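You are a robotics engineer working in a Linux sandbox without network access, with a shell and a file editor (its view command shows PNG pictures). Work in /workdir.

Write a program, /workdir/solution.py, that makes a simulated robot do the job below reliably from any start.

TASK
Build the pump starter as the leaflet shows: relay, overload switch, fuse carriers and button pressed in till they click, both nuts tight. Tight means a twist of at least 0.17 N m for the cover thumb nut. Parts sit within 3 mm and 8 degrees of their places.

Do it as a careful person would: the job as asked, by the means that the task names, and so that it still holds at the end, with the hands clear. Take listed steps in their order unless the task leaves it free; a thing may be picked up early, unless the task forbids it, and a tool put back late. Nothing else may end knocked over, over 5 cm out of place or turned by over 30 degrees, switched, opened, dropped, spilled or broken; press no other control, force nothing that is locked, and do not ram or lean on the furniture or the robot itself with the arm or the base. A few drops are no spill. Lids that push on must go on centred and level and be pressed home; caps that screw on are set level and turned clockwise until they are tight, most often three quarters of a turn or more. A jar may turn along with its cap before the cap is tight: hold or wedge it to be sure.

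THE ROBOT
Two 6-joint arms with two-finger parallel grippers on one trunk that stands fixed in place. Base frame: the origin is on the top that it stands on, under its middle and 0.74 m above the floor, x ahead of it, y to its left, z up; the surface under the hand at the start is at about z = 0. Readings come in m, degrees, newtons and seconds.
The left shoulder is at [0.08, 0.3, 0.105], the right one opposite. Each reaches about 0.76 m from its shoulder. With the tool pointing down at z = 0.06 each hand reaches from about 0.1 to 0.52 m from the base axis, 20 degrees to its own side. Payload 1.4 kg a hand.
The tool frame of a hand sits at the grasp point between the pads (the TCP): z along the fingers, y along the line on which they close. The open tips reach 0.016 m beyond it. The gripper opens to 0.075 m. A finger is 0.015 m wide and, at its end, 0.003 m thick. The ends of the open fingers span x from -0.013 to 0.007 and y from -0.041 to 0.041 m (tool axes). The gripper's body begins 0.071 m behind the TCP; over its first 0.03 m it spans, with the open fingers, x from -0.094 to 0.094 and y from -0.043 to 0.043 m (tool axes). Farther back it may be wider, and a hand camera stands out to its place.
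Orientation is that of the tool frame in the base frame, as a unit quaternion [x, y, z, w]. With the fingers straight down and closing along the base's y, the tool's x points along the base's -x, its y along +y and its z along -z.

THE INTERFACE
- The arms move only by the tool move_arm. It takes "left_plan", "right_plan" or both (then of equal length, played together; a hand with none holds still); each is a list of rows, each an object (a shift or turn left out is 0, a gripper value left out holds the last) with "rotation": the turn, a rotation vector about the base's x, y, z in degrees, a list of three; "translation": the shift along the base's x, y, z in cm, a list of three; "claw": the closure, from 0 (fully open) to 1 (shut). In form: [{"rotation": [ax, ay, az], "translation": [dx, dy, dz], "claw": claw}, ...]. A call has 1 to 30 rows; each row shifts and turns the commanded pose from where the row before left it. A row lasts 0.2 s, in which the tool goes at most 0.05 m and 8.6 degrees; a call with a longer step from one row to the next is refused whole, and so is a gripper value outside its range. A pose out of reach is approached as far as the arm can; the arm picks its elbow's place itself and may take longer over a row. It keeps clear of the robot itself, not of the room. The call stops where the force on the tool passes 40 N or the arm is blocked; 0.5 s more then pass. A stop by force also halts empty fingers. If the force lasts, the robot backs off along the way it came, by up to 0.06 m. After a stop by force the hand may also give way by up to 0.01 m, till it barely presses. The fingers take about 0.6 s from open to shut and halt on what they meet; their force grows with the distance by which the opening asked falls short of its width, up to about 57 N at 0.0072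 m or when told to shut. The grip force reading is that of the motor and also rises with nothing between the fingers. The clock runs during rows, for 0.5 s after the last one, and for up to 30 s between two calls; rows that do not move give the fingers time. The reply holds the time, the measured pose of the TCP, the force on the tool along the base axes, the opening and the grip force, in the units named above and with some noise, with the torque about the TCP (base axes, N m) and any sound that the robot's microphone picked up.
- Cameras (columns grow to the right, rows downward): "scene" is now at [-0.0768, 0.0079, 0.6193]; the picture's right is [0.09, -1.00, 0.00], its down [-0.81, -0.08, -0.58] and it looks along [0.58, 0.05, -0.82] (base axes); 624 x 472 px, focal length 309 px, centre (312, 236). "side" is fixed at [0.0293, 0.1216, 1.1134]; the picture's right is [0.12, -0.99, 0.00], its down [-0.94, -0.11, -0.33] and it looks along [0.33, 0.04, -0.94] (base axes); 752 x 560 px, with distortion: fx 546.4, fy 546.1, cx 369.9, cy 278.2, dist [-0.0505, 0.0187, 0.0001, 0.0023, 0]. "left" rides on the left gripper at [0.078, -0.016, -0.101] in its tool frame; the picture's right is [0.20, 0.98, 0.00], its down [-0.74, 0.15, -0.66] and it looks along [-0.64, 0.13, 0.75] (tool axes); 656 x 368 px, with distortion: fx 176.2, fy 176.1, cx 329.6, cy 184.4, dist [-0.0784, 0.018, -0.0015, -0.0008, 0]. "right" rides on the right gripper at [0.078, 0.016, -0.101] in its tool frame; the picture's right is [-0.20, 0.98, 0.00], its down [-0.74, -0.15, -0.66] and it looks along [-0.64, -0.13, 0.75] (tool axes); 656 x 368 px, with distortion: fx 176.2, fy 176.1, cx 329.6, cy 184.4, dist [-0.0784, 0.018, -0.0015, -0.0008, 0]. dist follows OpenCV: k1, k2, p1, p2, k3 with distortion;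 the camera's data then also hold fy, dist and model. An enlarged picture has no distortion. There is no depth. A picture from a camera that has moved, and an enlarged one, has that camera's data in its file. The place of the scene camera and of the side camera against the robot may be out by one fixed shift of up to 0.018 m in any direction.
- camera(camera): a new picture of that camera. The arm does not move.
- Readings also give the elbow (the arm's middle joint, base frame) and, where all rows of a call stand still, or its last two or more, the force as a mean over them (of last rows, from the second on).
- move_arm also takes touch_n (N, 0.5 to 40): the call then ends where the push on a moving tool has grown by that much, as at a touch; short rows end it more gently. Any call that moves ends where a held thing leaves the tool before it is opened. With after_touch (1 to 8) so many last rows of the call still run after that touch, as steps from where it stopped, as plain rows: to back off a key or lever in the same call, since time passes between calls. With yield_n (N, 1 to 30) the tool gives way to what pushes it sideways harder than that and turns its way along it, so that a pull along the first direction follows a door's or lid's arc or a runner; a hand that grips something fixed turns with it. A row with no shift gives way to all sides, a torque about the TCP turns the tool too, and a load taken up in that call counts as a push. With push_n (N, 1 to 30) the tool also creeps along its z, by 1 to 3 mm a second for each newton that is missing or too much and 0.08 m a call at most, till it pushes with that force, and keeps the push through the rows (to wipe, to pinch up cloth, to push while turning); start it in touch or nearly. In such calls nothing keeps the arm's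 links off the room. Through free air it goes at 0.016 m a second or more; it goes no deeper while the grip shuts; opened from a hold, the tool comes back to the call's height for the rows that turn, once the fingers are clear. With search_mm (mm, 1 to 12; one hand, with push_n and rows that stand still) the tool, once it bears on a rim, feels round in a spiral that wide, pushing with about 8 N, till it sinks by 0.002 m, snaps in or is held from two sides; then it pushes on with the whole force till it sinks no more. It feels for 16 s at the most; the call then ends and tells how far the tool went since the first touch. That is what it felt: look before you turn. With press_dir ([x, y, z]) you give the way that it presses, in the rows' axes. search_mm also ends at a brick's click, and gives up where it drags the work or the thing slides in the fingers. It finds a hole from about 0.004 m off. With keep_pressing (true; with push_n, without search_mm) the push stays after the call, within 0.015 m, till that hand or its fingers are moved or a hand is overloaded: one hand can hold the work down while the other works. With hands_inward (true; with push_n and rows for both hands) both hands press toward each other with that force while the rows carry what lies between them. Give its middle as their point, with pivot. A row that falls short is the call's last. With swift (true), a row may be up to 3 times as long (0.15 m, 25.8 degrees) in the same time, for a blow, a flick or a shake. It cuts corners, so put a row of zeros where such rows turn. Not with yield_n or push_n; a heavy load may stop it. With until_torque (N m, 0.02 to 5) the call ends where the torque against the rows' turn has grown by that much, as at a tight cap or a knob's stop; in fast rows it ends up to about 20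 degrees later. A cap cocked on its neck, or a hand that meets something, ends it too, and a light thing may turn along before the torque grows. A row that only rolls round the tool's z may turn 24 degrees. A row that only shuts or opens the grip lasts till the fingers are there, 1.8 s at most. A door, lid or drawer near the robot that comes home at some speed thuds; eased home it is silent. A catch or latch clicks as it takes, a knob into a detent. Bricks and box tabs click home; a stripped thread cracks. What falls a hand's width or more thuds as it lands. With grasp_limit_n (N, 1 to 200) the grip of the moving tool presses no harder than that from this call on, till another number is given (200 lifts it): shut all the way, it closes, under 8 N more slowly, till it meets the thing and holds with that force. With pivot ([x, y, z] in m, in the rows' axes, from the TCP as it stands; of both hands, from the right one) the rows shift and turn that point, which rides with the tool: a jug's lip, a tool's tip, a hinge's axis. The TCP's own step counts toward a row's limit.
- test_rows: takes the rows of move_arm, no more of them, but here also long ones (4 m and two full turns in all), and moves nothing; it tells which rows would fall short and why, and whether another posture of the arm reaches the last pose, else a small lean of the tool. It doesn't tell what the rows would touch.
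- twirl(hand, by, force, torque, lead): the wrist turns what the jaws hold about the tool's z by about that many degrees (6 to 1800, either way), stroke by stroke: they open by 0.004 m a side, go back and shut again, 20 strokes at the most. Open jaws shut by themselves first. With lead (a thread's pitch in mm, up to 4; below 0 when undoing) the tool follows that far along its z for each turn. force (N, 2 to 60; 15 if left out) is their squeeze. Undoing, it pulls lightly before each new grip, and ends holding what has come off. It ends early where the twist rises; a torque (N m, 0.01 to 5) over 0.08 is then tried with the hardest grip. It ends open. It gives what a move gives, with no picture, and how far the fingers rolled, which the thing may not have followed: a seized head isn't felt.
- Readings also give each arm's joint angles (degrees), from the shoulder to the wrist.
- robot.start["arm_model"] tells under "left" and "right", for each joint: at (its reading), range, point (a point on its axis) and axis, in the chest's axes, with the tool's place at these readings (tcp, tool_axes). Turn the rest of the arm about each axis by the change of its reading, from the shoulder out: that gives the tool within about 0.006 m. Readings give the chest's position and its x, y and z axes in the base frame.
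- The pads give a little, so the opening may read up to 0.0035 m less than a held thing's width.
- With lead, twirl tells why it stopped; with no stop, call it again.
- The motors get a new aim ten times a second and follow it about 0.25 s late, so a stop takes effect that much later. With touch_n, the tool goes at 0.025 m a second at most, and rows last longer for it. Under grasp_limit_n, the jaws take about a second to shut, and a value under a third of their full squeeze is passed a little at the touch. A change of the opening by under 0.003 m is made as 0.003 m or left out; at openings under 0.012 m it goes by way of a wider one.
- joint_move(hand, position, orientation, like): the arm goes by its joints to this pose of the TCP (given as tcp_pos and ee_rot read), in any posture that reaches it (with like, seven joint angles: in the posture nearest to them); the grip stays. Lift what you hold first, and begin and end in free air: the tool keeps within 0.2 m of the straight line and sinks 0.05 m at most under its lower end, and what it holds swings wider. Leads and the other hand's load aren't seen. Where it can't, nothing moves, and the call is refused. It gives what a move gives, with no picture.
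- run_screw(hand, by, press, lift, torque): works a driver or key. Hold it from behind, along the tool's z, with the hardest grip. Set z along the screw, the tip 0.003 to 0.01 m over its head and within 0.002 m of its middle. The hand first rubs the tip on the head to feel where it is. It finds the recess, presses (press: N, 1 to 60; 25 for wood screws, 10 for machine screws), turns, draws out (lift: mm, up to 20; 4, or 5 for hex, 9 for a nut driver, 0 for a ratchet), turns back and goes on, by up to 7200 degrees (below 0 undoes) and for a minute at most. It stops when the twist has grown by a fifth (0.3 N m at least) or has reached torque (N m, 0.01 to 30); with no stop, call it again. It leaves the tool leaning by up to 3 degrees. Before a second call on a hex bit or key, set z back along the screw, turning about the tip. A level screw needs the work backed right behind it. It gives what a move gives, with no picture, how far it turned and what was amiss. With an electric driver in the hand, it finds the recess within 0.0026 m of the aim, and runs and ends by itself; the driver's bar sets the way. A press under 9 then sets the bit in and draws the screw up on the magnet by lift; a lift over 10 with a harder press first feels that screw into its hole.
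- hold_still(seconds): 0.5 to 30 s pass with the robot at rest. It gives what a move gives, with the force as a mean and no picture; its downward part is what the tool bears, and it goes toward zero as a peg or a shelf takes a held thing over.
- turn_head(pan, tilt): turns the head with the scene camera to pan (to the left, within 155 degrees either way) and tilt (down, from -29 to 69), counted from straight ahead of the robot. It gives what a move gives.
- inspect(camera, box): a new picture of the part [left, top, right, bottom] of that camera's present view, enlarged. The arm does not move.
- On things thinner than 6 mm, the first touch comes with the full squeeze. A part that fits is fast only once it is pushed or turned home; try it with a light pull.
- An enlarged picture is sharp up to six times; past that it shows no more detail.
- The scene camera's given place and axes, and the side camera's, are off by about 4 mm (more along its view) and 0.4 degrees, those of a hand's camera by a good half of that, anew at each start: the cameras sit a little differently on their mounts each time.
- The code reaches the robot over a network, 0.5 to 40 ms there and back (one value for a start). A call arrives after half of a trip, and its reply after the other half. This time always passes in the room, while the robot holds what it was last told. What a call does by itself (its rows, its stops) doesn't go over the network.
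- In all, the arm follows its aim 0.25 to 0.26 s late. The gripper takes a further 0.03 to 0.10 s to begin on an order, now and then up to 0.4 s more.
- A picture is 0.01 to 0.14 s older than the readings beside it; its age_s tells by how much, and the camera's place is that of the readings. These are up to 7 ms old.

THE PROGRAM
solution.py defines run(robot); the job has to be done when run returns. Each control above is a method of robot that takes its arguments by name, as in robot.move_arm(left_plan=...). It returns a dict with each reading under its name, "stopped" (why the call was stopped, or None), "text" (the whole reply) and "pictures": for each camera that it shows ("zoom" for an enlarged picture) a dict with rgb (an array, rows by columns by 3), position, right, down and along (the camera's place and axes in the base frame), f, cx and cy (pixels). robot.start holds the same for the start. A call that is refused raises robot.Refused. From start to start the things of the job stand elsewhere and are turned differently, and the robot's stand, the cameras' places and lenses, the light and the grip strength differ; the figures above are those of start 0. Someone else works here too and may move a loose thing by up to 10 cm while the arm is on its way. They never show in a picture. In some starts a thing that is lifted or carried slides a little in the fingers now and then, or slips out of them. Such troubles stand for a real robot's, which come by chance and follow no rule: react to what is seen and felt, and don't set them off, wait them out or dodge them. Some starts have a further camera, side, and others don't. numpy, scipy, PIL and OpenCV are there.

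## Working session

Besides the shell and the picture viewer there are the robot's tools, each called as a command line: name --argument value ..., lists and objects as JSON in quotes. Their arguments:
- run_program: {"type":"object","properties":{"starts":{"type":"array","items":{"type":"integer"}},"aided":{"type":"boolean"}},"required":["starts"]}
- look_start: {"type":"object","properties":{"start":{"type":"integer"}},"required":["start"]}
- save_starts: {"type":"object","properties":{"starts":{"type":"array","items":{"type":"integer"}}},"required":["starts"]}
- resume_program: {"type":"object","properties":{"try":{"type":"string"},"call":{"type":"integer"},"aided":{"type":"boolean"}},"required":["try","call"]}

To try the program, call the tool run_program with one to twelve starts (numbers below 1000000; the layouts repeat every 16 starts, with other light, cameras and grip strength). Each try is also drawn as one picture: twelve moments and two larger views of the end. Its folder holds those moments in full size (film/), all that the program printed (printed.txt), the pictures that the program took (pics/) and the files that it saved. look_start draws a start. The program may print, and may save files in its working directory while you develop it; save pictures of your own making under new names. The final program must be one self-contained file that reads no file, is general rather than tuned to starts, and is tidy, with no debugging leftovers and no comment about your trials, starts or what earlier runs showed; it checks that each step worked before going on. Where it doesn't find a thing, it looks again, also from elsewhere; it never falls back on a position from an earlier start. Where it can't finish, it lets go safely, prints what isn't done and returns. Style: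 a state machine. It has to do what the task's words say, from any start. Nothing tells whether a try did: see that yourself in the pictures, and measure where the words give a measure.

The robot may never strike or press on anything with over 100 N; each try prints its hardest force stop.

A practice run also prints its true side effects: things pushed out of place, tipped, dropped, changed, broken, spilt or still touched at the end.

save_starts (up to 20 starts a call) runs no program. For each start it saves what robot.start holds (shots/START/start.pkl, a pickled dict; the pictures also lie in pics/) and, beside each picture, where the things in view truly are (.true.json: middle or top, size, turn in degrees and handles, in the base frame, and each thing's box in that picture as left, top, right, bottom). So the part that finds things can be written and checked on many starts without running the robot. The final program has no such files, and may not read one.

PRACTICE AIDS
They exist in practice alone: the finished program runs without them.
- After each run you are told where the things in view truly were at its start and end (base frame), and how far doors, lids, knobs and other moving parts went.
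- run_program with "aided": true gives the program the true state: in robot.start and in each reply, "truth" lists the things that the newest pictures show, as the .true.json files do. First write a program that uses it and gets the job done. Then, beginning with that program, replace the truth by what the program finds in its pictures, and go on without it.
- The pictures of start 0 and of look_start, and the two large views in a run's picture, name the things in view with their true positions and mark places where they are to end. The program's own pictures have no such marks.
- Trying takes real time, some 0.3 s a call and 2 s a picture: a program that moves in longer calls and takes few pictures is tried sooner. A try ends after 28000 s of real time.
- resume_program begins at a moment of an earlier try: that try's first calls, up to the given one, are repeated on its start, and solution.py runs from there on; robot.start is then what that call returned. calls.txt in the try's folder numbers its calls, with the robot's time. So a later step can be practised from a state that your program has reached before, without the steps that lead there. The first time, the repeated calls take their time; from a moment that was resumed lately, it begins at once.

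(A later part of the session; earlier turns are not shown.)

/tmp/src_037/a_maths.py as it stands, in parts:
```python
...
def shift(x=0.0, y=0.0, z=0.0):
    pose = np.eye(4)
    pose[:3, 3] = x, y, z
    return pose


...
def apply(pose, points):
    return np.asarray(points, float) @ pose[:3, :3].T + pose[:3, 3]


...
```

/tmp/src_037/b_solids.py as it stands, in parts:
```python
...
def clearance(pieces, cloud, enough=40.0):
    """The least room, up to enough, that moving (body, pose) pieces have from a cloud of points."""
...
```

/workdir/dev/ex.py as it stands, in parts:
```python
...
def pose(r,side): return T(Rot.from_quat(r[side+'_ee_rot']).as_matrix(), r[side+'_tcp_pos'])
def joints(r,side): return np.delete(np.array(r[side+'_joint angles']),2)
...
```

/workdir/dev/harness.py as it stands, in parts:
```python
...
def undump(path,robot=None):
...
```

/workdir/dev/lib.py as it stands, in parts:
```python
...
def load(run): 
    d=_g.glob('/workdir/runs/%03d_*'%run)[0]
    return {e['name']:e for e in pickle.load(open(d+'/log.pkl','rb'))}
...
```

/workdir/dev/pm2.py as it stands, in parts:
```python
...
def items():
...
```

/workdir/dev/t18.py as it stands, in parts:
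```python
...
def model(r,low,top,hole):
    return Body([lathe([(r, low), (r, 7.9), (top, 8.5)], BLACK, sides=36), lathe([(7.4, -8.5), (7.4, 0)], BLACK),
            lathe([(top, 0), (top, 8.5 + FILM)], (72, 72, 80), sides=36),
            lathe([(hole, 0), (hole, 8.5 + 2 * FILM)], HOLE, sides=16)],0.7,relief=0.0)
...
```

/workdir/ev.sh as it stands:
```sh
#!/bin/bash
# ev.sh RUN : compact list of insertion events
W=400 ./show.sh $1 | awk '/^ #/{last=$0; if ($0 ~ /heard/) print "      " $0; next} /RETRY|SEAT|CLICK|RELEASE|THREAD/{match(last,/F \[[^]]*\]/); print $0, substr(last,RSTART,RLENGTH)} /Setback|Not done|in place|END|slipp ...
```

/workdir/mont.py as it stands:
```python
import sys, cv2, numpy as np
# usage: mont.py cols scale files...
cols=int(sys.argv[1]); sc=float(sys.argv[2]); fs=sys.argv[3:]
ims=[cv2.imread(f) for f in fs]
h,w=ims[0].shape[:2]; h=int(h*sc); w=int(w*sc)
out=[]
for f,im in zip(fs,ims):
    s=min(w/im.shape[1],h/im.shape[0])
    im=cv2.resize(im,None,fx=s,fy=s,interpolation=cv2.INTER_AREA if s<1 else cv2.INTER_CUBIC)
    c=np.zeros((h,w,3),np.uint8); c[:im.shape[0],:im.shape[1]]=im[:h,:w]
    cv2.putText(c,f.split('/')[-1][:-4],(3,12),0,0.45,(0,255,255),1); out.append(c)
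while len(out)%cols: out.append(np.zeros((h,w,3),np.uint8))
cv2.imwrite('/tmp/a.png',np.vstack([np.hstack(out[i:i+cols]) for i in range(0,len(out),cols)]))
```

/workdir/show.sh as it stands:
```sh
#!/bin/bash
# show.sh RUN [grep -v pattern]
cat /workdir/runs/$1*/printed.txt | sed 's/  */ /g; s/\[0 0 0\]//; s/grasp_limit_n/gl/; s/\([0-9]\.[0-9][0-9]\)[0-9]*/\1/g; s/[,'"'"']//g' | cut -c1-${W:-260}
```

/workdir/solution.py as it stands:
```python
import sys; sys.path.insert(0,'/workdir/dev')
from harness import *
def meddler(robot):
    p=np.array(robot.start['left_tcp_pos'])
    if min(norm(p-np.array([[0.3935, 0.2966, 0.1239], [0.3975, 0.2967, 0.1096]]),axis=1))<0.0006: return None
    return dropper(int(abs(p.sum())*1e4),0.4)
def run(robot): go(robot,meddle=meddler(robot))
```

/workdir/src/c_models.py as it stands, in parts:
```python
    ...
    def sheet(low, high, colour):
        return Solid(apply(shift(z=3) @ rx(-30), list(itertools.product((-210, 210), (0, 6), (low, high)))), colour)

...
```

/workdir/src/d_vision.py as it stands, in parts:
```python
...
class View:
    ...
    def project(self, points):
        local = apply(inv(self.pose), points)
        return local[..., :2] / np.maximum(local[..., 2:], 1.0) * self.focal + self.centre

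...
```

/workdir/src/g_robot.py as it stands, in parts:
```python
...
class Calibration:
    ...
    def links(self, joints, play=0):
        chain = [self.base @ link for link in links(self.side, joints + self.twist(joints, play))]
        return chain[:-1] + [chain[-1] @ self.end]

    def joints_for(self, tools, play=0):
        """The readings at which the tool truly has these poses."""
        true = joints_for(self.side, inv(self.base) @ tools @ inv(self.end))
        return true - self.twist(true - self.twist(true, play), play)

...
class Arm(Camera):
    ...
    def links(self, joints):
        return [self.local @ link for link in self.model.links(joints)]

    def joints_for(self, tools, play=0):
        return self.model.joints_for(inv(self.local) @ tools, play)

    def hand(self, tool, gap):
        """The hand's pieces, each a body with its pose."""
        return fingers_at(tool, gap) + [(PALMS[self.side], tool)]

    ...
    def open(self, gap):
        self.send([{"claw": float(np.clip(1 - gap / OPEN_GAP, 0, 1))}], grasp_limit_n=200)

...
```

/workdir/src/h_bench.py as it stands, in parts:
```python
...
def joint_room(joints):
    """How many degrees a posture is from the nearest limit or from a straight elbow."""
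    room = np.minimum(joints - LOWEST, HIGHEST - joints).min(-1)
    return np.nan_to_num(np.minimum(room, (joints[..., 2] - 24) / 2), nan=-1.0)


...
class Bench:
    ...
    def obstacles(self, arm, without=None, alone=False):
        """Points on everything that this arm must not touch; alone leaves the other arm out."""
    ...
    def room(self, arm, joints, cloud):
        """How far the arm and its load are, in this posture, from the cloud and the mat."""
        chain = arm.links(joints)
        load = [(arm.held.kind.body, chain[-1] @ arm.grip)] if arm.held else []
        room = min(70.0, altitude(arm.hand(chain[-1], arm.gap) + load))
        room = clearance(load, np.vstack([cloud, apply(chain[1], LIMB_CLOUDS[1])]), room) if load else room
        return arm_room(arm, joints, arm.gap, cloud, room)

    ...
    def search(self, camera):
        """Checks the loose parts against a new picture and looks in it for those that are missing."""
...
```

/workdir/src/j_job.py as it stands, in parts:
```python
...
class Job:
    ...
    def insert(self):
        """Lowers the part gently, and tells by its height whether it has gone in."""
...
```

```bash
cd /workdir; cat runs/032_start3/solution.py | head -50; head -c 2500 runs/032_start3/printed.txt; ./ev.sh 040_start63 2>/dev/null | head -3; grep -n -v '^ #' runs/040_start63/printed.txt | awk -F: '$1>120 && $1<330' | cut -c1-130
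```

```text
import sys; sys.path.insert(0,'/workdir/dev')
from harness import *
def run(robot):
    s=robot.start; rd=shift(*np.array(s['left_tcp_pos'])*1000); rd[:3,:3]=Rotation.from_quat(s['left_ee_rot']).as_matrix()
    rng=np.random.default_rng(1); out=[]; t=time.time()
    def row(a,b): return {'translation':((b[:3,3]-a[:3,3])/10).tolist(),'rotation':turn_between(a,b).tolist()}
    while len(out)<350 and time.time()-t<500:
        az=rng.uniform(-100,60); d=np.array([np.cos(np.radians(az)),np.sin(np.radians(az)),0])
        R=turn(np.r_[rng.normal(size=2)*22,0])@rz(az+rng.uniform(-115,115))@DOWN; z=rng.uniform(15,90)
        radii=np.arange(270,69,-8.); poses=np.array([shift(*(shoulder('left')*(1,1,0)+d*r+Z*z))@R for r in radii])
        ok=joint_room(joints_for('left',poses))>3
        if not ok[:8].all(): continue
        poses=poses[:len(ok) if ok.all() else ok.argmin()]
        j0=joints_for('left',rd); j1=joints_for('left',poses[0]); via=[links('left',j0+(j1-j0)*k/3)[-1] for k in (1,2)]
        P=[rd,*via,*poses]
        try: r=robot.test_rows(left_plan=[row(a,b) for a,b in zip(P,P[1:])]); out.append((poses,r['text'],{k:v for k,v in r.items() if k not in('text','pictures')}))
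        except robot.Refused as e: out.append((poses,'REFUSED '+str(e),None))
    pickle.dump(out,open('out.pkl','wb')); print(len(out),time.time()-t); print(' '*2500)
350 145.96015167236328
                                                                                                                                                                                                                                                                                                                                                                                                                                                                                                                                                                                                                                                                                                                                                                                                                                                                                                                                                                                                                                                                                                                                                                                                                                                                                                                                                                                                                                                                                                                                                                                                                                                                                                                                                                                                                                                                                                                                                                                                                                                                                                                                                                                                                                                                                                 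                                                                                                                                                                                                                                                                            Setback: the left arm was stopped: the held thing left the tool
The terminal block has slipped out of the fingers.
[137] 475s SEAT terminal block [ 0.29 -0.45 1.74 0.1 0.1 0.01] F [3.3 1.7 1.2]
122:      fit 0127_6_hous 0.81 [ 0.48 -1.31  0.31 -0.32 -0.12 -0.21] 1444
123:      fit 0128_7_termi 0.89 [ 0.1   0.09  0.07  0.08 -0.04  0.83] 
128:[132] 469s AIM terminal block [-0.09 -0.5  13.63  0.08 -0.29 -0.05]
129:      fit 0133_8_hous 0.81 [-1.61 -0.78 -0.26  0.17  0.27  0.22] 1519
130:      fit 0134_9_termi 0.83 [-0.09 -0.16 -0.08 -0.47 -0.03  1.23] 
131:[134] 472s INSERT terminal block 
135:[137] 475s SEAT terminal block [ 0.29 -0.45  1.74  0.1   0.1   0.01]
137:[138] 477s RELEASE terminal block [ 0.39 -0.5   0.35  0.07  0.09  0.03]
140:[140] 478s CHECK terminal block 
142:      fit 0142_0_hous 0.81 [ 1.2   0.26  0.13  0.03 -0.02 -0.2 ] 1500
143:      fit 0143_1_termi 0.79 [-0.76  1.02  0.33  5.38  0.13 -0.66] 
144:The terminal block is in place.
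145:[143] 482s CHOOSE relay 
146:[143] 490s APPROACH relay right cost 34 final False tilt 90
149:      fit 0148_2_relay 0.91 [-2.83 -0.82  1.6   0.18 -0.38  0.  ] 
150:      fit 0148_3_capac 0.93 [-0.33  1.16 -0.02  0.    0.    0.16] 
151:[148] 506s GRIP relay 
159:Setback: the fingers missed the relay
160:[155] 515s RECOVER relay 
163:[158] 521s CHOOSE relay 
164:[158] 530s APPROACH relay right cost 35 final False tilt 66
167:      fit 0163_4_relay 0.44 [-1.48 -0.02  1.92  0.73  0.13  0.29] 
168:[165] 548s CHOOSE relay 
169:[165] 548s LOOK_ROUND relay 
178:[189] 611s CHOOSE relay 
179:[189] 619s APPROACH relay right cost 24 final False tilt 46
185:      fit 0196_5_relay 0.44 [-3.32 -1.21  5.87  0.   -0.09 -0.64] 
186:[199] 662s CHOOSE relay 
187:[199] 662s LOOK_ROUND relay 
199:[231] 751s CHOOSE relay 
200:[231] 760s APPROACH relay right cost 24 final False tilt 46
206:      fit 0238_6_relay 0.49 [  9.94   4.84 -15.08   2.63  -0.36  -0.1 ] 
207:[241] 786s CHOOSE relay 
208:[241] 786s LOOK_ROUND relay 
219:[272] 879s CHOOSE relay 
220:[272] 883s APPROACH relay right cost 25 final False tilt 46
225:      fit 0278_7_relay 0.45 [-3.95 -1.48  6.72 -1.25 -0.14 -0.76] 
226:[280] 914s CHOOSE relay 
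227:[280] 919s APPROACH relay right cost 35 final False tilt 108
230:      fit 0284_8_relay 0.78 [11.22  0.82  8.77 -0.46 -0.15 -1.6 ] 
231:      fit 0284_9_capac 0.16 [ 0.31 -1.13  0.39  0.    0.   -2.3 ] 
232:[284] 928s GRIP relay 
239:Setback: the right hand doesn't get to where it was sent
240:[290] 934s RECOVER relay 
243:[295] 940s CHOOSE relay 
244:[295] 944s APPROACH relay right cost 32 final False tilt 90
247:      fit 0299_0_relay 0.19 [ 2.7   1.75  0.08 -0.41 -0.01 -0.02] 
248:[301] 957s CHOOSE relay 
249:[301] 965s APPROACH relay right cost 32 final False tilt 102
252:      fit 0306_1_relay 0.36 [-0.75  0.17  0.04  1.95 -0.01 -0.67] 
253:[308] 979s CHOOSE relay 
254:[308] 979s LOOK_ROUND relay 
264:[336] 1042s CHOOSE relay 
265:[336] 1048s APPROACH relay left cost 30 final False tilt 46
268:      fit 0340_2_relay 0.42 [ 0.73 -3.27 -1.66 -9.99  0.98 -0.18] 
269:[343] 1067s CHOOSE relay 
270:[343] 1067s LOOK_ROUND relay 
282:[375] 1153s CHOOSE relay 
283:[375] 1162s APPROACH relay right cost 31 final False tilt 78
288:      fit 0381_3_relay 0.43 [-5.23 -0.25  2.43  0.45  0.65  1.  ] 
289:[383] 1195s CHOOSE relay 
290:[383] 1195s LOOK_ROUND relay 
312:Setback: no relay is in sight
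313:[441] 1333s RECOVER relay 
315:[444] 1341s CHOOSE relay 
316:[444] 1344s APPROACH relay right cost 30 final False tilt 78
319:      fit 0448_4_relay 0.93 [ 0.14  1.03  0.29 -0.12 -0.5   0.53] 
320:      fit 0448_5_capac 0.93 [ 0.23  0.28  0.53  0.    0.   -0.04] 
321:[448] 1356s GRIP relay 
328:      fit 0455_6_relay 0.88 [-0.13 -0.03 -0.22  0.06  1.01  0.54] 
329:[455] 1364s CHOOSE relay 
```

```bash
cd /workdir; sed -n 146,163p runs/040_start63/printed.txt | cut -c1-220; cd runs/040_start63/fits; python ../../../mont.py 4 0.45 0148_2*.jpg 0163_4*.jpg 0196_5*.jpg 0448_4*.jpg; cd /workdir/dev; cat > t25.py <<'E'
from harness import *
out=pickle.load(open('/workdir/runs/032_start3/out.pkl','rb'))
print(out[3][1][:600]); print(out[3][2])
E
python t25.py
```

```text
[143] 490s APPROACH relay right cost 34 final False tilt 90
 #144 r n1 [0 0 0] [0.41333333333333333] {'grasp_limit_n': 200} -> t276 [348.6 -70.8  71.6] F [-1.89, -0.17, -1.72] T [0.01, -0.05, -0.03] g44.0/0  
 #145 r n24 [115.   22.6   7.1]   -> t282 [479.6 -39.1  82.4] F [-5.0, -3.2, -3.1] T [0.23, -0.44, 0.05] g44.0/0  
      fit 0148_2_relay 0.91 [-2.83 -0.82  1.6   0.18 -0.38  0.  ] 
      fit 0148_3_capac 0.93 [-0.33  1.16 -0.02  0.    0.    0.16] 
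[148] 506s GRIP relay 
 #149 r n2 [-16.8  -6.8 -27.7]   -> t284 [449.  -53.2  55.3] F [10.1, 4.9, 2.4] T [-0.06, 0.05, -0.03] g44.0/0  
 #150 r n4 [ 13.1   6.6 -27.7]   -> t285 [462.9 -41.5  37.6] F [0.3, 1.1, 2.5] T [0.03, 0.11, 0.01] g44.0/0  
 #151 r n1 [-0.6 -4.2 -7.1]   -> t286 [459.5 -47.7  23.5] F [-12.4, -7.2, -1.5] T [0.11, -0.08, 0.04] g44.0/0  
 #152 r n1 [3.  0.7 8.8]   -> t286 [462.2 -50.   26.5] F [-1.3, -0.3, -0.4] T [-0.01, -0.02, -0.03] g44.0/0  
 #153 r n1 [-2.   5.6  2.5]   -> t287 [461.  -47.2  26.7] F [-9.6, -5.5, -2.3] T [-0.07, -0.01, 0.01] g44.0/0  
 #154 r n1 [2.3 0.4 2.4]   -> t288 [464.6 -44.3  34. ] F [12.9, 5.3, 1.1] T [-0.02, 0.13, -0.01] g44.0/0  
 #155 r n1 [0 0 0] [1.0] {'grasp_limit_n': 45.0} -> t290 [464.2 -45.4  34.9] F [1.58, 0.58, 0.55] T [0.05, -0.02, -0.02] g21.4/42  
Setback: the fingers missed the relay
[155] 515s RECOVER relay 
 #156 r n1 [0 0 0] [0.56] {'grasp_limit_n': 200} -> t290 [464.4 -45.   35.1] F [0.67, 0.01, 0.21] T [-0.02, 0.01, -0.03] g33.2/0  
 #157 r n6 [ 0.7 -4.  52.3]   -> t292 [475.1 -42.4  87.8] F [-7.2, -3.3, -3.0] T [0.21, -0.36, 0.0] g33.2/0  
[158] 521s CHOOSE relay 
left hand would fall short: row 21, 22, 23, 24, 25, 26, 27, 28 (row 21: the arm would meet the robot's body; short by 0.005 m and 0.0 degrees; no clear posture reaches the last pose from here)
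{'stopped': None, 'left hand would fall short': "row 21, 22, 23, 24, 25, 26, 27, 28 (row 21: the arm would meet the robot's body; short by 0.005 m and 0.0 degrees; no clear posture reaches the last pose from here)"}
```

View /tmp/a.png

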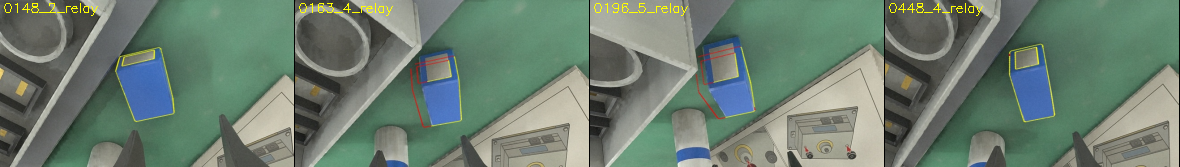

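```bash
cd /workdir/dev; cat > t25.py <<'E'
from harness import *
for c in (148,155,284,290,448,455):
    job,name=undump(sorted(glob.glob('/workdir/runs/040_start63/st/%04d_*'%c))[-1]); a=job.bench.arms[1]
    print(c,name,a.joints.round(1),'tool',a.tool[:3,3].round(1),'aimed',a.aimed[:3,3].round(1),'want',(job.part.pose@job.transfer.grasp)[:3,3].round(1),a.joints_for(job.part.pose@job.transfer.grasp).round(1))
print(a.model.errors.round(2))
out=pickle.load(open('/workdir/runs/032_start3/out.pkl','rb')); rows=[]
for poses,text,_ in out:
    m=re.search(r"\(row (\d+): the arm would meet",text)
    if not m: continue
    k=int(m.group(1))-3
    if k<1: continue
    q=joints_for('left',poses[[k-1,k]]); ch=[links('left',x) for x in q]
    rows.append([[clearance([(b,p)],apply(c[-1],OPEN_HANDS['left']),40) for b,p in ((STAND,np.eye(4)),(LIMBS[1],c[1]))] for c in ch])
rows=np.array(rows); last=rows[:,0].min(1); first=rows[:,1].min(1); which=rows[:,1].argmin(1)
for w in (0,1): print(w,(which==w).sum(),'last ok',np.percentile(last[which==w],[2,10,50,90,98]),'first refused',np.percentile(first[which==w],[2,10,50,90,98]))
E
python t25.py
```

```text
148 grip [27.5 50.9 41.1 78.8 90.7 65.3] tool [487.4 -42.9  73.8] aimed [359.9 -76.9  64.9] want [470.5 -50.8  22.2] [27.5 48.2 58.  68.3 90.2 65.5]
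155 recover [27.5 48.1 56.9 68.8 90.1 65.2] tool [472.9 -49.7  27.1] aimed [470.4 -51.2  21.5] want [470.5 -50.8  22.2] [27.5 48.2 58.  68.3 90.2 65.5]
284 grip [ 30.8  41.   56.8  69.8 107.2  69. ] tool [486.  -65.5 102.8] aimed [473.1 -49.6  82.2] want [489.9 -66.6  31.6] [ 30.7  42.6  70.2  54.9 107.   68.5]
290 recover [ 30.9  42.   69.8  55.2 107.   68.4] tool [490.6 -65.4  37.7] aimed [490.  -66.3  33.2] want [489.9 -66.6  31.6] [ 30.7  42.6  70.2  54.9 107.   68.5]
448 grip [ 31.3  42.8  51.5  75.2 101.2  69.6] tool [472.3 -49.3  88.2] aimed [490.8 -65.4  92.9] want [472.6 -49.5  29.1] [ 31.5  42.9  64.7  62.5 101.5  69.9]
455 set_down [ 31.6  42.4  58.1  69.6 101.4  69.9] tool [471.4 -49.5  62.5] aimed [472.7 -49.3  60. ] want [472.3 -49.5  28. ] [ 31.4  42.3  66.   61.5 101.3  70.8]
[[30.29  4.97 -5.86 -0.52 -0.6   0.06]
 [-0.01 -0.15  0.56  4.99 -0.61 -1.05]
 [-0.02  0.    0.11  0.23 -0.13  0.05]
 [-0.    0.05 -0.    0.14  0.28 -0.  ]
 [-0.14 -0.01 -0.04 -0.06 -0.09 -0.16]
 [-0.19  0.36  0.04 -0.13  0.32 -0.02]]
0 64 last ok [-14.86 -11.87  -4.     5.76  14.08] first refused [-22.11 -17.76  -8.03   4.23  13.59]
1 243 last ok [-23.89 -17.1   -8.48   0.97   8.52] first refused [-27.38 -22.17 -13.55  -5.38   3.11]
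```

```bash
cd /workdir/dev; cat > t26.py <<'E'
import re,glob,sys,numpy as np
np.set_printoptions(precision=1,suppress=True,linewidth=170)
def moves(D):
    last={}; state=''
    for l in open(D+'/printed.txt'):
        if l.startswith('['): state=l.split()[2]
        m=re.match(r' #(\d+) ([lr]) n(\d+) \[(.*?)\](.*)-> t\d+ \[(.*?)\] F \[(.*?)\]',l)
        if not m: continue
        p=np.array(m[6].split(),float); s=m[2]
        if s in last and not m[5].strip(): yield int(m[1]),s,state,int(m[3]),np.array(m[4].split(),float),p-last[s],p,np.array(m[7].split(','),float)
        last[s]=p
if __name__=='__main__':
  big=[]
  for D in sorted(glob.glob('/workdir/runs/040_*')+glob.glob('/workdir/runs/037_*')+glob.glob('/workdir/runs/033_*')):
    R={'l':[],'r':[]}
    for n,s,state,k,c,d,p,F in moves(D):
        if state in('GRIP','PRESENT','APPROACH'):
            e=np.linalg.norm(d-c); R[s].append(e)
            if e>9: big.append((D[-11:],n,s,state,k,(d-c).round(),p.round(),int(np.hypot(p[0]-60,p[1]-(300 if s=='l' else -300)))))
    print(D[-11:],*[(s,len(v),np.percentile(v,[50,90,100])) for s,v in R.items() if v])
  print(len(big))
  for b in big[:30]: print(*b)
E
python t26.py
```

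```text
033_start16 ('l', 119, array([2.4, 5.2, 8.9])) ('r', 28, array([2.8, 5.1, 6.5]))
033_start18 ('l', 75, array([2.5, 5.4, 9.1])) ('r', 116, array([ 2.4,  5.5, 10.7]))
033_start19 ('l', 46, array([2.6, 6.3, 8. ])) ('r', 110, array([ 2.5,  5.2, 10. ]))
033_start20 ('l', 48, array([2.4, 4.3, 8. ])) ('r', 110, array([2.8, 5.2, 7.9]))
033_start21 ('l', 126, array([2.6, 5.5, 8.5])) ('r', 18, array([3. , 5. , 5.6]))
033_start22 ('l', 123, array([ 2.2,  5. , 10. ])) ('r', 13, array([3.1, 5.1, 6. ]))
033_start23 ('l', 44, array([ 2.7,  6.8, 10.1])) ('r', 134, array([ 2.6,  5.6, 12. ]))
033_start24 ('l', 78, array([2.5, 6.3, 9. ])) ('r', 96, array([2.6, 4.6, 7.9]))
033_start25 ('l', 81, array([2.6, 5. , 7.5])) ('r', 93, array([2.9, 5.8, 9.3]))
033_start26 ('l', 90, array([2.9, 6.6, 9.7])) ('r', 121, array([2.7, 5.3, 6.7]))
033_start27 ('l', 11, array([2.2, 5.7, 6. ])) ('r', 128, array([ 2.5,  5.1, 10.1]))
033_start28 ('l', 20, array([2.5, 5.1, 8. ])) ('r', 115, array([ 2.5,  5.6, 10. ]))
037_start29 ('l', 35, array([ 3.4,  7.4, 10.1])) ('r', 121, array([2.8, 5.7, 8.6]))
037_start31 ('l', 38, array([2.3, 5.9, 7.2])) ('r', 105, array([2.5, 5. , 8. ]))
037_start32 ('l', 133, array([2.3, 5.2, 7.6])) ('r', 23, array([3.2, 6.3, 7.3]))
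037_start33 ('l', 121, array([2.1, 4.4, 6.4])) ('r', 18, array([2. , 5.2, 7.3]))
037_start34 ('l', 43, array([3. , 5.9, 8.4])) ('r', 111, array([2.6, 5.2, 9.8]))
037_start35 ('l', 11, array([2.1, 3.8, 6.3])) ('r', 8, array([ 2.1, 10.5, 12.3]))
037_start36 ('l', 48, array([2. , 3.9, 7.2])) ('r', 100, array([2.5, 5.4, 7.9]))
037_start39 ('l', 43, array([2.7, 4.8, 6. ])) ('r', 102, array([2.5, 4.9, 8.8]))
037_start40 ('l', 65, array([3. , 6.2, 9. ])) ('r', 85, array([2.4, 4.9, 9.8]))
037_start42 ('l', 69, array([2.9, 5.7, 7.3])) ('r', 99, array([2.5, 5.4, 8.2]))
037_start44 ('l', 17, array([2. , 5.8, 8.7])) ('r', 106, array([2.5, 5.4, 9.2]))
037_start46 ('l', 104, array([2.5, 5.3, 8.8])) ('r', 31, array([2.1, 3.9, 6.7]))
040_start53 ('l', 118, array([2.5, 4.6, 7.6])) ('r', 28, array([2.5, 5.1, 7. ]))
040_start60 ('l', 20, array([2.4, 5.7, 7. ])) ('r', 111, array([2.5, 5.5, 8. ]))
040_start61 ('l', 55, array([2.5, 4.7, 9.2])) ('r', 136, array([2.6, 5.5, 9.7]))
040_start62 ('l', 131, array([2.6, 4.7, 8.5])) ('r', 58, array([2.3, 4.9, 9.2]))
040_start63 ('l', 57, array([2.5, 6.2, 9. ])) ('r', 174, array([ 3. ,  6.2, 18.8]))
040_start64 ('l', 125, array([2.7, 4.7, 9. ])) ('r', 23, array([ 3.1,  6.7, 10.3]))
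040_start65 ('l', 137, array([2.3, 4.2, 8.3])) ('r', 17, array([2.7, 5.2, 5.7]))
040_start66 ('l', 67, array([2.6, 6.1, 9.9])) ('r', 109, array([2.5, 5.2, 9. ]))
040_start67 ('l', 14, array([3. , 5.1, 6. ])) ('r', 1, array([1.9, 1.9, 1.9]))
36
033_start18 168 r GRIP 4 [ -2.  -3. -10.] [373.  47.  42.] 467
033_start18 280 l GRIP 5 [-3. -0. -9.] [516.  23.  43.] 534
033_start19 94 r GRIP 5 [-4. -1. -9.] [149. 238.  54.] 545
033_start22 246 l GRIP 5 [ -2.   2. -10.] [471. 508.  47.] 460
033_start23 100 r GRIP 5 [ -4.  -1. -11.] [487.  45.  48.] 549
033_start23 102 r GRIP 3 [ 2.  0. 10.] [490.  50.  33.] 554
033_start23 105 r GRIP 4 [ -2.   0. -10.] [491.  49.  48.] 554
033_start23 117 l GRIP 5 [ -3.   2. -10.] [489.  49.  52.] 496
033_start23 119 l GRIP 2 [ 0. -1.  9.] [491.  48.  36.] 499
033_start23 138 r GRIP 4 [ -2.  -0. -12.] [493.  45.  48.] 553
033_start23 140 r GRIP 2 [ 2.  0. 10.] [492.  50.  33.] 556
033_start23 143 r GRIP 4 [ -1.   1. -10.] [493.  48.  48.] 555
033_start24 203 l GRIP 1 [-0.  1. -9.] [ 485. -124.   34.] 599
033_start25 97 r GRIP 5 [-0. -2. -9.] [158. 181.  55.] 491
033_start26 81 l GRIP 4 [-1.  3. -9.] [481. 178.  52.] 438
033_start27 443 r GRIP 4 [ -2.   1. -10.] [ 478. -146.   46.] 446
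033_start27 568 r GRIP 4 [-2. -0. -9.] [ 493. -320.   45.] 433
033_start28 356 r PRESENT 17 [3. 1. 9.] [ 318. -201.  115.] 276
037_start29 246 l GRIP 5 [ -1.   2. -10.] [476.  26.  39.] 498
037_start34 160 r GRIP 5 [-2. -2. -9.] [373.  49.  43.] 468
037_start35 93 r GRIP 2 [6. 0. 8.] [148. 241.  59.] 547
037_start35 96 r GRIP 5 [ -3.  -1. -12.] [146. 238.  54.] 544
037_start40 410 l PRESENT 1 [ 0.  1. -9.] [320. -90.  73.] 468
037_start40 437 r GRIP 4 [-3.  1. -9.] [ 425. -339.   88.] 366
037_start44 341 r GRIP 2 [-2.  1. -9.] [402. 149.  53.] 563
037_start44 374 r GRIP 4 [-4.  1. -8.] [ 421. -481.   88.] 403
040_start61 90 l GRIP 4 [3. 2. 9.] [487. 112.  27.] 466
040_start61 308 r GRIP 4 [-2. -2. -9.] [267.  78.  67.] 431
040_start62 180 r GRIP 5 [-3.  0. -9.] [ 450. -118.   70.] 430
040_start63 145 r APPROACH 24 [16.  9.  4.] [480. -39.  82.] 494
```

```bash
cd /workdir/dev; cat > t25.py <<'E'
from harness import *
job,name=undump(sorted(glob.glob('/workdir/runs/040_start63/st/0143_*'))[-1]); a=job.bench.arms[1]; b=job.bench
tool=job.part.pose@job.transfer.grasp
print(name,a.joints)
for h in HOVER:
    q=a.joints_for(shift(z=h)@tool); print(h,q.round(1),links('right',q)[-1][:3,3],joint_room(q),b.room(a,q,b.obstacles(a,alone=True)))
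job,name=undump(sorted(glob.glob('/workdir/runs/040_start63/st/0148_*'))[-1]); a=job.bench.arms[1]; b=job.bench
print(a.joints,b.room(a,a.joints,b.obstacles(a)), b.room(a,a.joints,apply(b.leaflet.pose,LEAFLET.cloud)),b.leaflet.pose.round(2))
ch=a.links(a.joints); cl=apply(b.leaflet.pose,LEAFLET.cloud)
for n,p in zip('f f palm fore wrist'.split(),a.hand(ch[-1],a.gap)+[(LIMBS[2],ch[2]),(LIMBS[3],ch[3])]): print(n,clearance([p],cl,100))
E
python t25.py; cd ..; grep -n ' #14[3-5] ' runs/040_start63/printed.txt | cut -c1-250; ls runs/040_start63/pics | sed -n '175,200p' | grep png | tr '\n' ' '; ls runs/040_start63/film
```

```text
approach [ 34.74   9.96 107.02  43.    70.4  -50.75]
55 [27.3 49.6 43.6 81.2 90.2 65.1] [463.3  -47.88  81.14] 6.79432703769956 23.777938590671706
45 [27.3 49.  47.  78.4 90.2 65.1] [463.31 -47.72  71.18] 9.575545575370143 23.232987490006007
32 [27.3 48.5 50.8 75.1 90.2 65.2] [463.32 -47.52  58.23] 12.902596642829764 17.000134910998046
[27.5  50.89 41.09 78.79 90.7  65.34] 16.81449308287195 10.254681465195368 [[   0.08    1.      0.    558.12]
 [  -1.      0.08    0.   -193.29]
 [   0.      0.      1.      1.03]
 [   0.      0.      0.      1.  ]]
f 27.804857874746567
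f 9.384135431468726
palm 23.315977746009864
fore 79.32158959790308
wrist 37.12894028912916
147: #144 r n1 [0 0 0] [0.41333333333333333] {'grasp_limit_n': 200} -> t276 [348.6 -70.8  71.6] F [-1.89, -0.17, -1.72] T [0.01, -0.05, -0.03] g44.0/0  
148: #145 r n24 [115.   22.6   7.1]   -> t282 [479.6 -39.1  82.4] F [-5.0, -3.2, -3.1] T [0.23, -0.44, 0.05] g44.0/0  
1228_zoom.png 122_zoom.png 1240_zoom.png 1241_zoom.png 1244_right.png 1245_zoom.png 1251_zoom.png 1257_right.png 1258_zoom.png 1261_right.png 1262_zoom.png 1267_zoom.png 1269_zoom.png 00_0s.png
01_377s.png
02_456s.png
03_573s.png
04_624s.png
05_697s.png
06_704s.png
07_929s.png
08_1150s.png
09_1578s.png
10_1848s.png
11_2131s.png
```

```bash
cd /workdir; grep -n -v '^ #' runs/040_start61/printed.txt | grep -E 'grommet|gromm' | grep -v CHOOSE | cut -c1-120 | head -70
```

```text
82:      fit 0088_4_gromm 0.87 [-0.47 -0.65 -0.43  0.    0.    0.54] 
225:      fit 0193_1_gromm 0.00 [-0.  0.  0.  0.  0.  0.] 
406:      fit 0328_7_gromm 0.70 [-0.87  0.79  0.04  0.    0.   -0.62] 
444:[352] 1060s APPROACH grommet left cost 9 final True tilt 12
450:      fit 0359_8_gromm 0.70 [0.81 0.55 1.09 0.19 0.04 0.03] 
451:[359] 1077s GRIP grommet 
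457:      fit 0365_9_gromm 0.93 [-1.52 -0.02  1.12  0.09 -2.12 -0.3 ] 
459:[365] 1084s PRESENT grommet left cost 8 final True tilt 14
460:  STAGED DROP grommet [416.  95.  61.] [-196.   49.   61.]
465:[368] 1087s RECOVER grommet 
467:The grommet has slipped out of the fingers.
470:[372] 1097s APPROACH grommet left cost 9 final True tilt 12
473:      fit 0376_0_gromm 0.71 [ 0.06  0.24  0.13  0.33  0.01 -0.09] 
474:[376] 1103s GRIP grommet 
481:      fit 0383_1_gromm 0.92 [ 1.1   0.02  0.72  0.5  -1.34 -0.11] 
483:[383] 1110s PRESENT grommet left cost 8 final True tilt 13
486:      fit 0386_3_gromm 0.77 [ 0.15  0.05  0.16  0.54 -0.88 -0.06] 
491:[390] 1129s AIM grommet [ 0.03 -0.23 27.53 -0.04  0.08  0.07]
493:      fit 0392_5_gromm 0.82 [ 0.09  0.05  0.09  0.41 -0.68 -0.11] 
494:[392] 1134s HOOK grommet 
500:[397] 1154s SEAT grommet [ 0.03  1.38  8.5   0.06  0.15 -0.34]
502:[398] 1157s RELEASE grommet [-0.02  1.26  0.66  0.09  0.01 -0.34]
505:[400] 1160s CHECK grommet 
508:      fit 0403_7_gromm 0.75 [ 0.16 -0.43  0.19  0.31 -0.36 -0.06] 
509:The grommet is in place.
511:[403] 1168s APPROACH grommet right cost 23 final False tilt 53
517:      fit 0410_8_gromm 0.94 [ 0.01  0.14 -0.11  0.02  0.1  -0.26] 
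518:[410] 1191s GRIP grommet 
523:      fit 0415_9_gromm 0.96 [-0.05  0.57 -0.02  0.68  0.03 -0.  ] 
525:[415] 1200s SET_DOWN grommet right cost 16 final False tilt 52
526:  STAGED DROP grommet [180.  93.  57.] [-192. -187.   57.]
531:[418] 1209s RECOVER grommet 
533:The grommet has slipped out of the fingers.
536:[422] 1224s APPROACH grommet left cost 33 final False tilt 90
541:      fit 0428_0_gromm 0.86 [-0.27  0.19  0.13 -0.04  0.35  0.03] 
542:[428] 1248s GRIP grommet 
547:      fit 0433_1_gromm 0.96 [ 0.02  0.93 -0.6   0.53 -0.29 -0.17] 
549:[433] 1259s SET_DOWN grommet left cost 32 final False tilt 91
551:      fit 0436_2_gromm 0.95 [-0.01  0.07  0.06 -0.12 -0.27 -0.14] 
556:      fit 0441_3_gromm 0.85 [ 0.4   2.52  1.28 -0.05  0.2   0.18] 
558:[441] 1286s APPROACH grommet left cost 20 final False tilt 53
561:      fit 0445_4_gromm 0.81 [-0.21  2.49  0.34  0.06 -0.33 -0.15] 
562:[445] 1296s GRIP grommet 
568:      fit 0451_5_gromm 0.93 [ 0.03  0.54 -0.31 -0.63  0.06 -0.08] 
570:[451] 1305s SET_DOWN grommet left cost 16 final False tilt 53
572:      fit 0454_6_gromm 0.96 [ 0.03 -0.18  0.   -0.21  0.04 -0.15] 
577:      fit 0459_7_gromm 0.94 [ 0.13  1.25  0.65 -0.02  0.21  1.27] 
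579:[459] 1321s APPROACH grommet right cost 8 final True tilt 0
584:      fit 0465_8_gromm 0.80 [-0.4   0.11  0.93  0.23 -0.05 -0.07] 
585:[465] 1336s GRIP grommet 
590:      fit 0470_9_gromm 0.79 [-0.21  0.    0.72  0.06  0.52  0.36] 
592:[470] 1341s PRESENT grommet right cost 8 final True tilt 0
595:      fit 0473_1_gromm 0.79 [ 0.13 -0.03 -0.09 -0.07  0.53  0.19] 
599:[476] 1351s AIM grommet [-0.05  0.17 29.29 -0.02 -0.    0.07]
601:      fit 0478_3_gromm 0.66 [ 0.07  0.02 -0.    0.06  0.64  0.28] 
602:      fit 0478_4_gromm 0.67 [ 0.54  0.03  0.48  0.01 -0.33  0.32] 
603:      fit 0478_5_gromm 0.64 [ 0.58  0.01 -0.74  0.13 -7.66  0.25] 
604:      fit 0478_6_gromm 0.68 [ 0.77  0.05  1.31 -0.08  7.28  0.36] 
605:      fit 0478_7_gromm 0.65 [  1.87  -0.02  -1.97   0.4  -14.49   0.09] 
606:      fit 0478_8_gromm 0.63 [ 1.93  0.05  1.82 -0.14 16.04  0.41] 
607:[478] 1354s HOOK grommet 
613:[483] 1361s RETRY grommet [  1.28  -0.51  20.97  -0.36 -14.35  -0.36]
615:[484] 1362s AIM grommet [  0.48   0.68  28.24   0.07 -14.06  -0.24]
617:      fit 0486_0_gromm 0.76 [-0.01  0.    0.08  0.04  0.15  0.24] 
618:[486] 1365s HOOK grommet 
623:[490] 1370s RETRY grommet [-0.12 -1.35 24.8  -0.76 13.61  0.06]
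625:[491] 1372s AIM grommet [-0.63 -2.33 31.7  -0.58 13.71 -0.08]
627:      fit 0493_2_gromm 0.69 [-0.01  0.04  0.08  0.11  0.4   0.13] 
628:      fit 0493_3_gromm 0.69 [-0.19  0.04 -0.    0.05 -0.3   0.17] 
629:      fit 0493_4_gromm 0.66 [ 0.49  0.03 -0.67  0.18 -7.87  0.11] 
```

```bash
cd /workdir; grep -n -v '^ #' runs/040_start61/printed.txt | awk -F: '$1>630 && $1<720' | grep -E 'grommet|0[0-9]+_._gromm' | grep -v '^[0-9]*: *fit' | cut -c1-120|head -24;  cd runs/040_start61/fits; cat > /tmp/g.py <<'E'
import sys; sys.path.insert(0,'/workdir/dev')
from harness import *
ims=[]
for pat in sys.argv[1:]:
    d=undump(glob.glob(pat+'*.pkl')[0]); v=d['view']; px=v.project(apply(d['pose'],d['kind'].body.points)); c=(px.min(0)+px.max(0))/2; r=(px.max(0)-px.min(0)).max()*0.65
    im=cv2.getRectSubPix(np.ascontiguousarray(v.rgb[...,::-1]),(int(2*r),int(2*r)),tuple(map(float,c))); im=(255*np.clip(im/150.,0,1)**0.6).astype(np.uint8)
    im=cv2.resize(im,(200,200),interpolation=cv2.INTER_CUBIC); cv2.putText(im,pat[-6:],(2,12),0,.45,(0,255,255)); ims.append(im)
sheet(ims,5)
E
python /tmp/g.py 0359_8 0365_9 0376_0 0383_1 0410_8 0428_0 0433_1 0445_4 0465_8 0470_9
```

```text
633:[493] 1376s HOOK grommet 
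639:[498] 1385s RETRY grommet [  2.08  -0.95  20.79  -0.37 -14.69  -0.07]
641:[499] 1387s AIM grommet [  1.97  -1.96  31.18  -0.26 -14.55  -0.11]
644:[501] 1391s HOOK grommet 
649:[505] 1398s RETRY grommet [-2.52 -0.22 21.52 -0.32 14.24 -0.05]
651:[506] 1400s AIM grommet [-2.05 -0.75 31.21 -0.16 14.17 -0.05]
659:[508] 1404s HOOK grommet 
664:[512] 1411s RETRY grommet [  0.33   1.29  25.74  -1.12 -14.68   0.07]
666:[513] 1413s AIM grommet [ -0.75   1.94  30.96  -0.5  -14.24   0.2 ]
669:[515] 1419s HOOK grommet 
674:[519] 1437s RETRY grommet [ 0.15 -2.28 24.52 -0.56 13.9  -0.23]
676:[520] 1439s AIM grommet [-0.06 -2.01 29.74 -0.43 14.05 -0.21]
679:[522] 1441s HOOK grommet 
684:[526] 1450s RETRY grommet [  0.93   1.34  25.28  -0.36 -14.46   0.15]
686:[527] 1452s AIM grommet [ -0.25   3.11  28.7   -0.01 -14.14   0.15]
689:[529] 1456s HOOK grommet 
694:[533] 1468s RETRY grommet [ 2.65 -0.93 25.1  -0.55 13.92 -0.11]
696:[534] 1470s AIM grommet [ 2.76 -0.66 30.53 -0.17 14.26 -0.08]
704:[536] 1474s HOOK grommet 
709:[540] 1488s SEAT grommet [-0.47 -0.52 10.33 -0.29 -0.7   0.12]
711:[541] 1491s RELEASE grommet [-0.12 -1.46  2.34 -0.65 -0.92  0.08]
714:[543] 1493s CHECK grommet 
718:The grommet is in place.
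```

View /tmp/a.png

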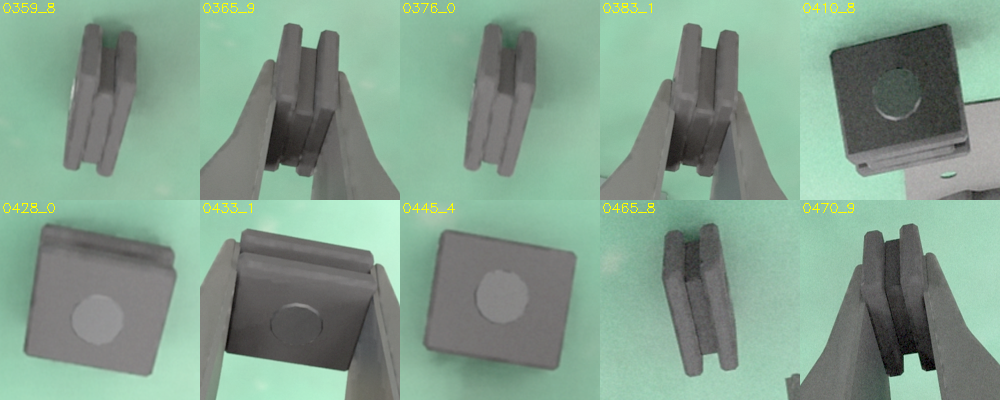

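```bash
cd /workdir; grep -v '^ #' runs/040_start65/printed.txt | grep -B9 -A9 'no way' | cut -c1-130; for s in 62 64; do grep -B12 -A12 "isn't down" runs/040_start$s/printed.txt | cut -c1-190; echo; done; echo; grep -h 'RELEASE grommet' runs/03[37]*/printed.txt runs/040*/printed.txt | tr -d '[]' | awk '{print $7}' | sort -n | awk '{a[NR]=$1} END {print NR, a[1], a[int(NR/2)], a[NR-3], a[NR-2], a[NR-1], a[NR]}'
```

```text
[548] 1626s TIGHTEN thumb nut [-0.36 -0.22  0.18]
      fit 0550_1_thumb 0.58 [ 0.91 -0.08  0.9   1.88  0.59  0.  ] 
[554] 1650s TIGHTEN thumb nut [ 0.56 -0.3   0.  ]
[559] 1660s TIGHTEN thumb nut [ 0.56 -0.3   0.  ]
[560] 1661s CHECK thumb nut 
      fit 0562_2_lid 0.87 [ 1.34 -1.8   0.46 -0.24  0.22  0.29] 639
      fit 0563_3_thumb 0.61 [-1.79  0.69  0.89  2.03  1.45 -0.  ] 
The thumb nut is in place.
[563] 1665s CHOOSE thumb nut 
Setback: there is no way to bring the thumb nut to its place
[563] 1822s RECOVER thumb nut 
[571] 1848s CHOOSE thumb nut 
[571] 1848s LOOK_ROUND thumb nut 
[574] 1854s CHOOSE thumb nut 
[574] 1989s APPROACH thumb nut left cost 20 final True tilt 32
      fit 0579_4_thumb 0.68 [ 0.78  1.88  1.53 -0.6   0.29  1.47] 
[579] 2018s GRIP thumb nut 
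      fit 0587_5_thumb 0.71 [-0.46 -1.    0.18 -0.75  0.18 -0.  ] 
      fit 0587_6_thumb 0.71 [-0.3  -0.73 -0.55 -0.48  0.02 -0.  ] 
 #417 r n2 [ 0.4  1.6 -0.8]   -> t784 [298.7   4.7  57.8] F [-0.2, 0.9, 0.4] T [-0.01, 0.01, -0.03] g35.0/41  
 #418 r n2 [-1.1 -2.   0.6]   -> t785 [298.5   3.9  57.7] F [1.3, 0.6, -0.5] T [0.0, 0.02, 0.01] g35.0/40  
 #419 r n10 [ -1.7   0.6 -11.4]   -> t788 [296.9   3.6  52.4] F [2.7, 5.4, 4.4] T [-0.12, 0.11, 0.06] g35.0/41  
 #420 r n6 [ 0.2  0.1 -9.1]   -> t789 [296.5   3.8  50.9] F [1.8, 2.7, 9.1] T [-0.08, 0.16, 0.03] g35.0/41  
[420] 1289s CLICK fuse carrier [-0.23  1.23  4.74 -0.13 -0.1  -0.03]
 #421 r n30 [  0.   0. -90.]  {'touch_n': 16} -> t793 [296.4   2.3  46.9] F [-0.2, -0.2, 1.6] T [-0.14, 0.13, 0.03] g35.0/41 stopped in row 14 (right hand): the force on the tool changed by 
[421] 1292s RELEASE fuse carrier [-1.37  0.91  0.38 -1.45 -1.55 -0.01]
 #422 r n1 [0 0 0] [0.4666666666666667] {'grasp_limit_n': 200} -> t794 [298.3   2.8  46.4] F [-2.37, -2.94, -0.07] T [0.05, -0.1, -0.02] g39.9/0  
[422] 1293s CHECK fuse carrier 
 #423 r n4 [ 1.3 -1.2 27.4]   -> t795 [297.6   0.9  67. ] F [-0.6, -0.1, -0.8] T [0.0, -0.07, 0.01] g39.9/0  
      fit 0424_6_hous 0.72 [ 0.45 -0.06 -0.29 -0.09 -0.07 -0.16] 1213
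      fit 0425_7_fuse 0.87 [-1.66  1.23  2.55 -0.12 -0.46  0.91] 
The fuse carrier isn't down in its seat, and is taken again.
 #426 r n4 [ -1.   -0.2 -22.7]   -> t797 [295.8   1.3  51.5] F [-0.6, 0.8, 0.9] T [-0.03, 0.02, -0.02] g39.9/0  
 #427 r n1 [ 1.7  0.4 -0.7]   -> t798 [296.6   0.8  48.6] F [-1.6, -1.9, -0.2] T [0.01, 0.03, -0.01] g39.9/0  
 #428 r n1 [0 0 0] [1.0] {'grasp_limit_n': 45.0} -> t799 [297.4   1.4  48.5] F [-0.28, -0.39, 0.05] T [-0.11, 0.03, -0.02] g35.3/42  
[428] 1299s CLICK fuse carrier [-1.66  1.29  2.55 -0.4  -0.46  1.14]
 #429 r n30 [  0.   0. -90.]  {'touch_n': 16} -> t801 [297.1   1.1  48.5] F [-2.6, -2.2, 0.1] T [-0.05, 0.02, -0.02] g35.3/41 stopped in row 9 (right hand): the force on the tool changed by 
 #430 r n30 [  0.   0. -90.]  {'touch_n': 24} -> t805 [296.9   1.3  48.5] F [-1.8, -1.6, -0.2] T [-0.02, 0.04, 0.0] g35.3/41 stopped in row 17 (right hand): the force on the tool changed by 
 #431 r n30 [  0.   0. -90.]  {'touch_n': 30} -> t810 [296.6   0.6  48.5] F [0.9, 1.3, 2.7] T [-0.14, 0.16, -0.01] g35.3/40 stopped in row 23 (right hand): the force on the tool changed by a
[431] 1309s RETRY fuse carrier [-2.7   0.48  2.05 -2.46 -2.35  1.17]
 #432 r n3 [ 0.6 -0.5 14.5]   -> t811 [296.5  -0.6  49.2] F [-2.6, -3.5, -4.4] T [0.01, -0.12, 0.0] g35.3/40  
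[432] 1310s AIM fuse carrier [-3.57  0.83  2.6  -2.3  -2.14  1.12]
      fit 0433_8_hous 0.69 [ 1.07 -0.02  0.38 -0.06 -0.14  0.07] 935
      fit 0434_9_fuse 0.71 [ 1.58 -0.45 -2.04 -0.2  -0.35 -0.82] 

 #194 l n2 [-0.7 -0.3  1.7]   -> t334 [315.3  45.4  57.8] F [2.3, -0.5, 0.2] T [-0.07, 0.05, -0.03] g17.3/41  
 #195 l n3 [ 1.1 -3.1 -0.2]   -> t335 [317.3  42.9  57.4] F [-2.1, 0.5, -1.5] T [-0.01, -0.01, -0.04] g17.3/40  
 #196 l n2 [-2.   1.7  1.1]   -> t336 [315.2  43.4  56.6] F [5.3, -5.5, 2.1] T [0.07, 0.0, -0.05] g17.3/41  
 #197 l n10 [  1.4   1.5 -10.8]   -> t338 [316.   44.6  48.5] F [0.1, 0.1, 0.7] T [-0.03, -0.04, 0.03] g17.3/41  
[197] 584s CLICK overload switch [ 0.03  0.55  2.66 -0.07 -0.01  0.02]
 #198 l n30 [  0.   0. -90.]  {'touch_n': 16} -> t341 [315.4  44.3  46.9] F [-2.4, 1.2, -0.6] T [0.17, 0.13, -0.02] g17.3/41 stopped in row 9 (left hand): the force on the tool changed by as
[198] 588s RELEASE overload switch [-0.09  0.57  1.21 -0.73  0.04  0.02]
 #199 l n1 [0 0 0] [0.7026666666666667] {'grasp_limit_n': 200} -> t342 [315.5  45.5  47.4] F [-3.71, 3.83, -1.2] T [-0.05, 0.02, -0.02] g22.2/0  
[199] 588s CHECK overload switch 
 #200 l n4 [ 0.3 -0.2 27.3]   -> t343 [315.8  46.1  70.7] F [-0.7, 1.7, -3.4] T [-0.04, -0.03, 0.02] g22.2/0  
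      fit 0201_9_hous 0.76 [ 0.88 -0.28  0.32  0.03 -0.08 -0.12] 1739
      fit 0202_0_overl 0.82 [-0.35  1.09  2.55  0.51  1.54  0.3 ] 
The overload switch isn't down in its seat, and is taken again.
 #203 l n5 [ -2.4  -0.9 -25.3]   -> t345 [314.4  44.8  52.6] F [-0.4, -1.2, 0.9] T [0.04, -0.02, 0.03] g22.2/0  
 #204 l n1 [ 0.  -0.5 -3.1]   -> t346 [314.3  44.2  49.4] F [0.0, -0.5, 0.7] T [0.04, 0.0, -0.02] g22.2/0  
 #205 l n1 [0 0 0] [1.0] {'grasp_limit_n': 45.0} -> t347 [314.8  44.9  48.9] F [-1.41, 1.24, 0.59] T [0.0, -0.11, -0.03] g17.3/39  
[205] 597s CLICK overload switch [-0.38  1.09  2.55  0.51  1.28  0.35]
 #206 l n30 [  0.   0. -90.]  {'touch_n': 16} -> t349 [314.6  45.   48.9] F [-2.0, 0.7, -0.2] T [0.01, -0.11, -0.01] g17.3/39 stopped in row 7 (left hand): the force on the tool changed by a
 #207 l n30 [  0.   0. -90.]  {'touch_n': 24} -> t353 [314.6  45.1  48. ] F [-0.7, 0.7, 1.0] T [0.21, 0.06, -0.01] g17.5/39 stopped in row 17 (left hand): the force on the tool changed by as
 #208 l n30 [  0.   0. -90.]  {'touch_n': 30} -> t358 [314.3  45.1  47.1] F [1.4, -0.6, 1.8] T [0.16, 0.01, -0.02] g17.3/40 stopped in row 23 (left hand): the force on the tool changed by as
 #209 l n7 [ 0.5 -0.4 13.5]   -> t360 [314.9  45.5  54.6] F [-1.0, -0.4, -1.5] T [-0.04, -0.05, 0.03] g17.3/40  heard: pop
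[209] 619s RETRY overload switch [ 0.02  0.31  8.85 -4.05  1.18  0.45]
 #210 l n1 [-1.8 -1.8  2.6]   -> t361 [312.9  45.3  57.6] F [0.8, 0.1, -0.2] T [-0.01, -0.06, 0.0] g17.3/40  
[210] 620s AIM overload switch [-0.03  1.69 11.77 -3.69  1.19  0.46]
      fit 0211_1_hous 0.72 [-0.24  0.37 -0.39 -0.07 -0.01  0.14] 1715


62 -1.48 0.12 1.38 1.58 1.63 2.34
```

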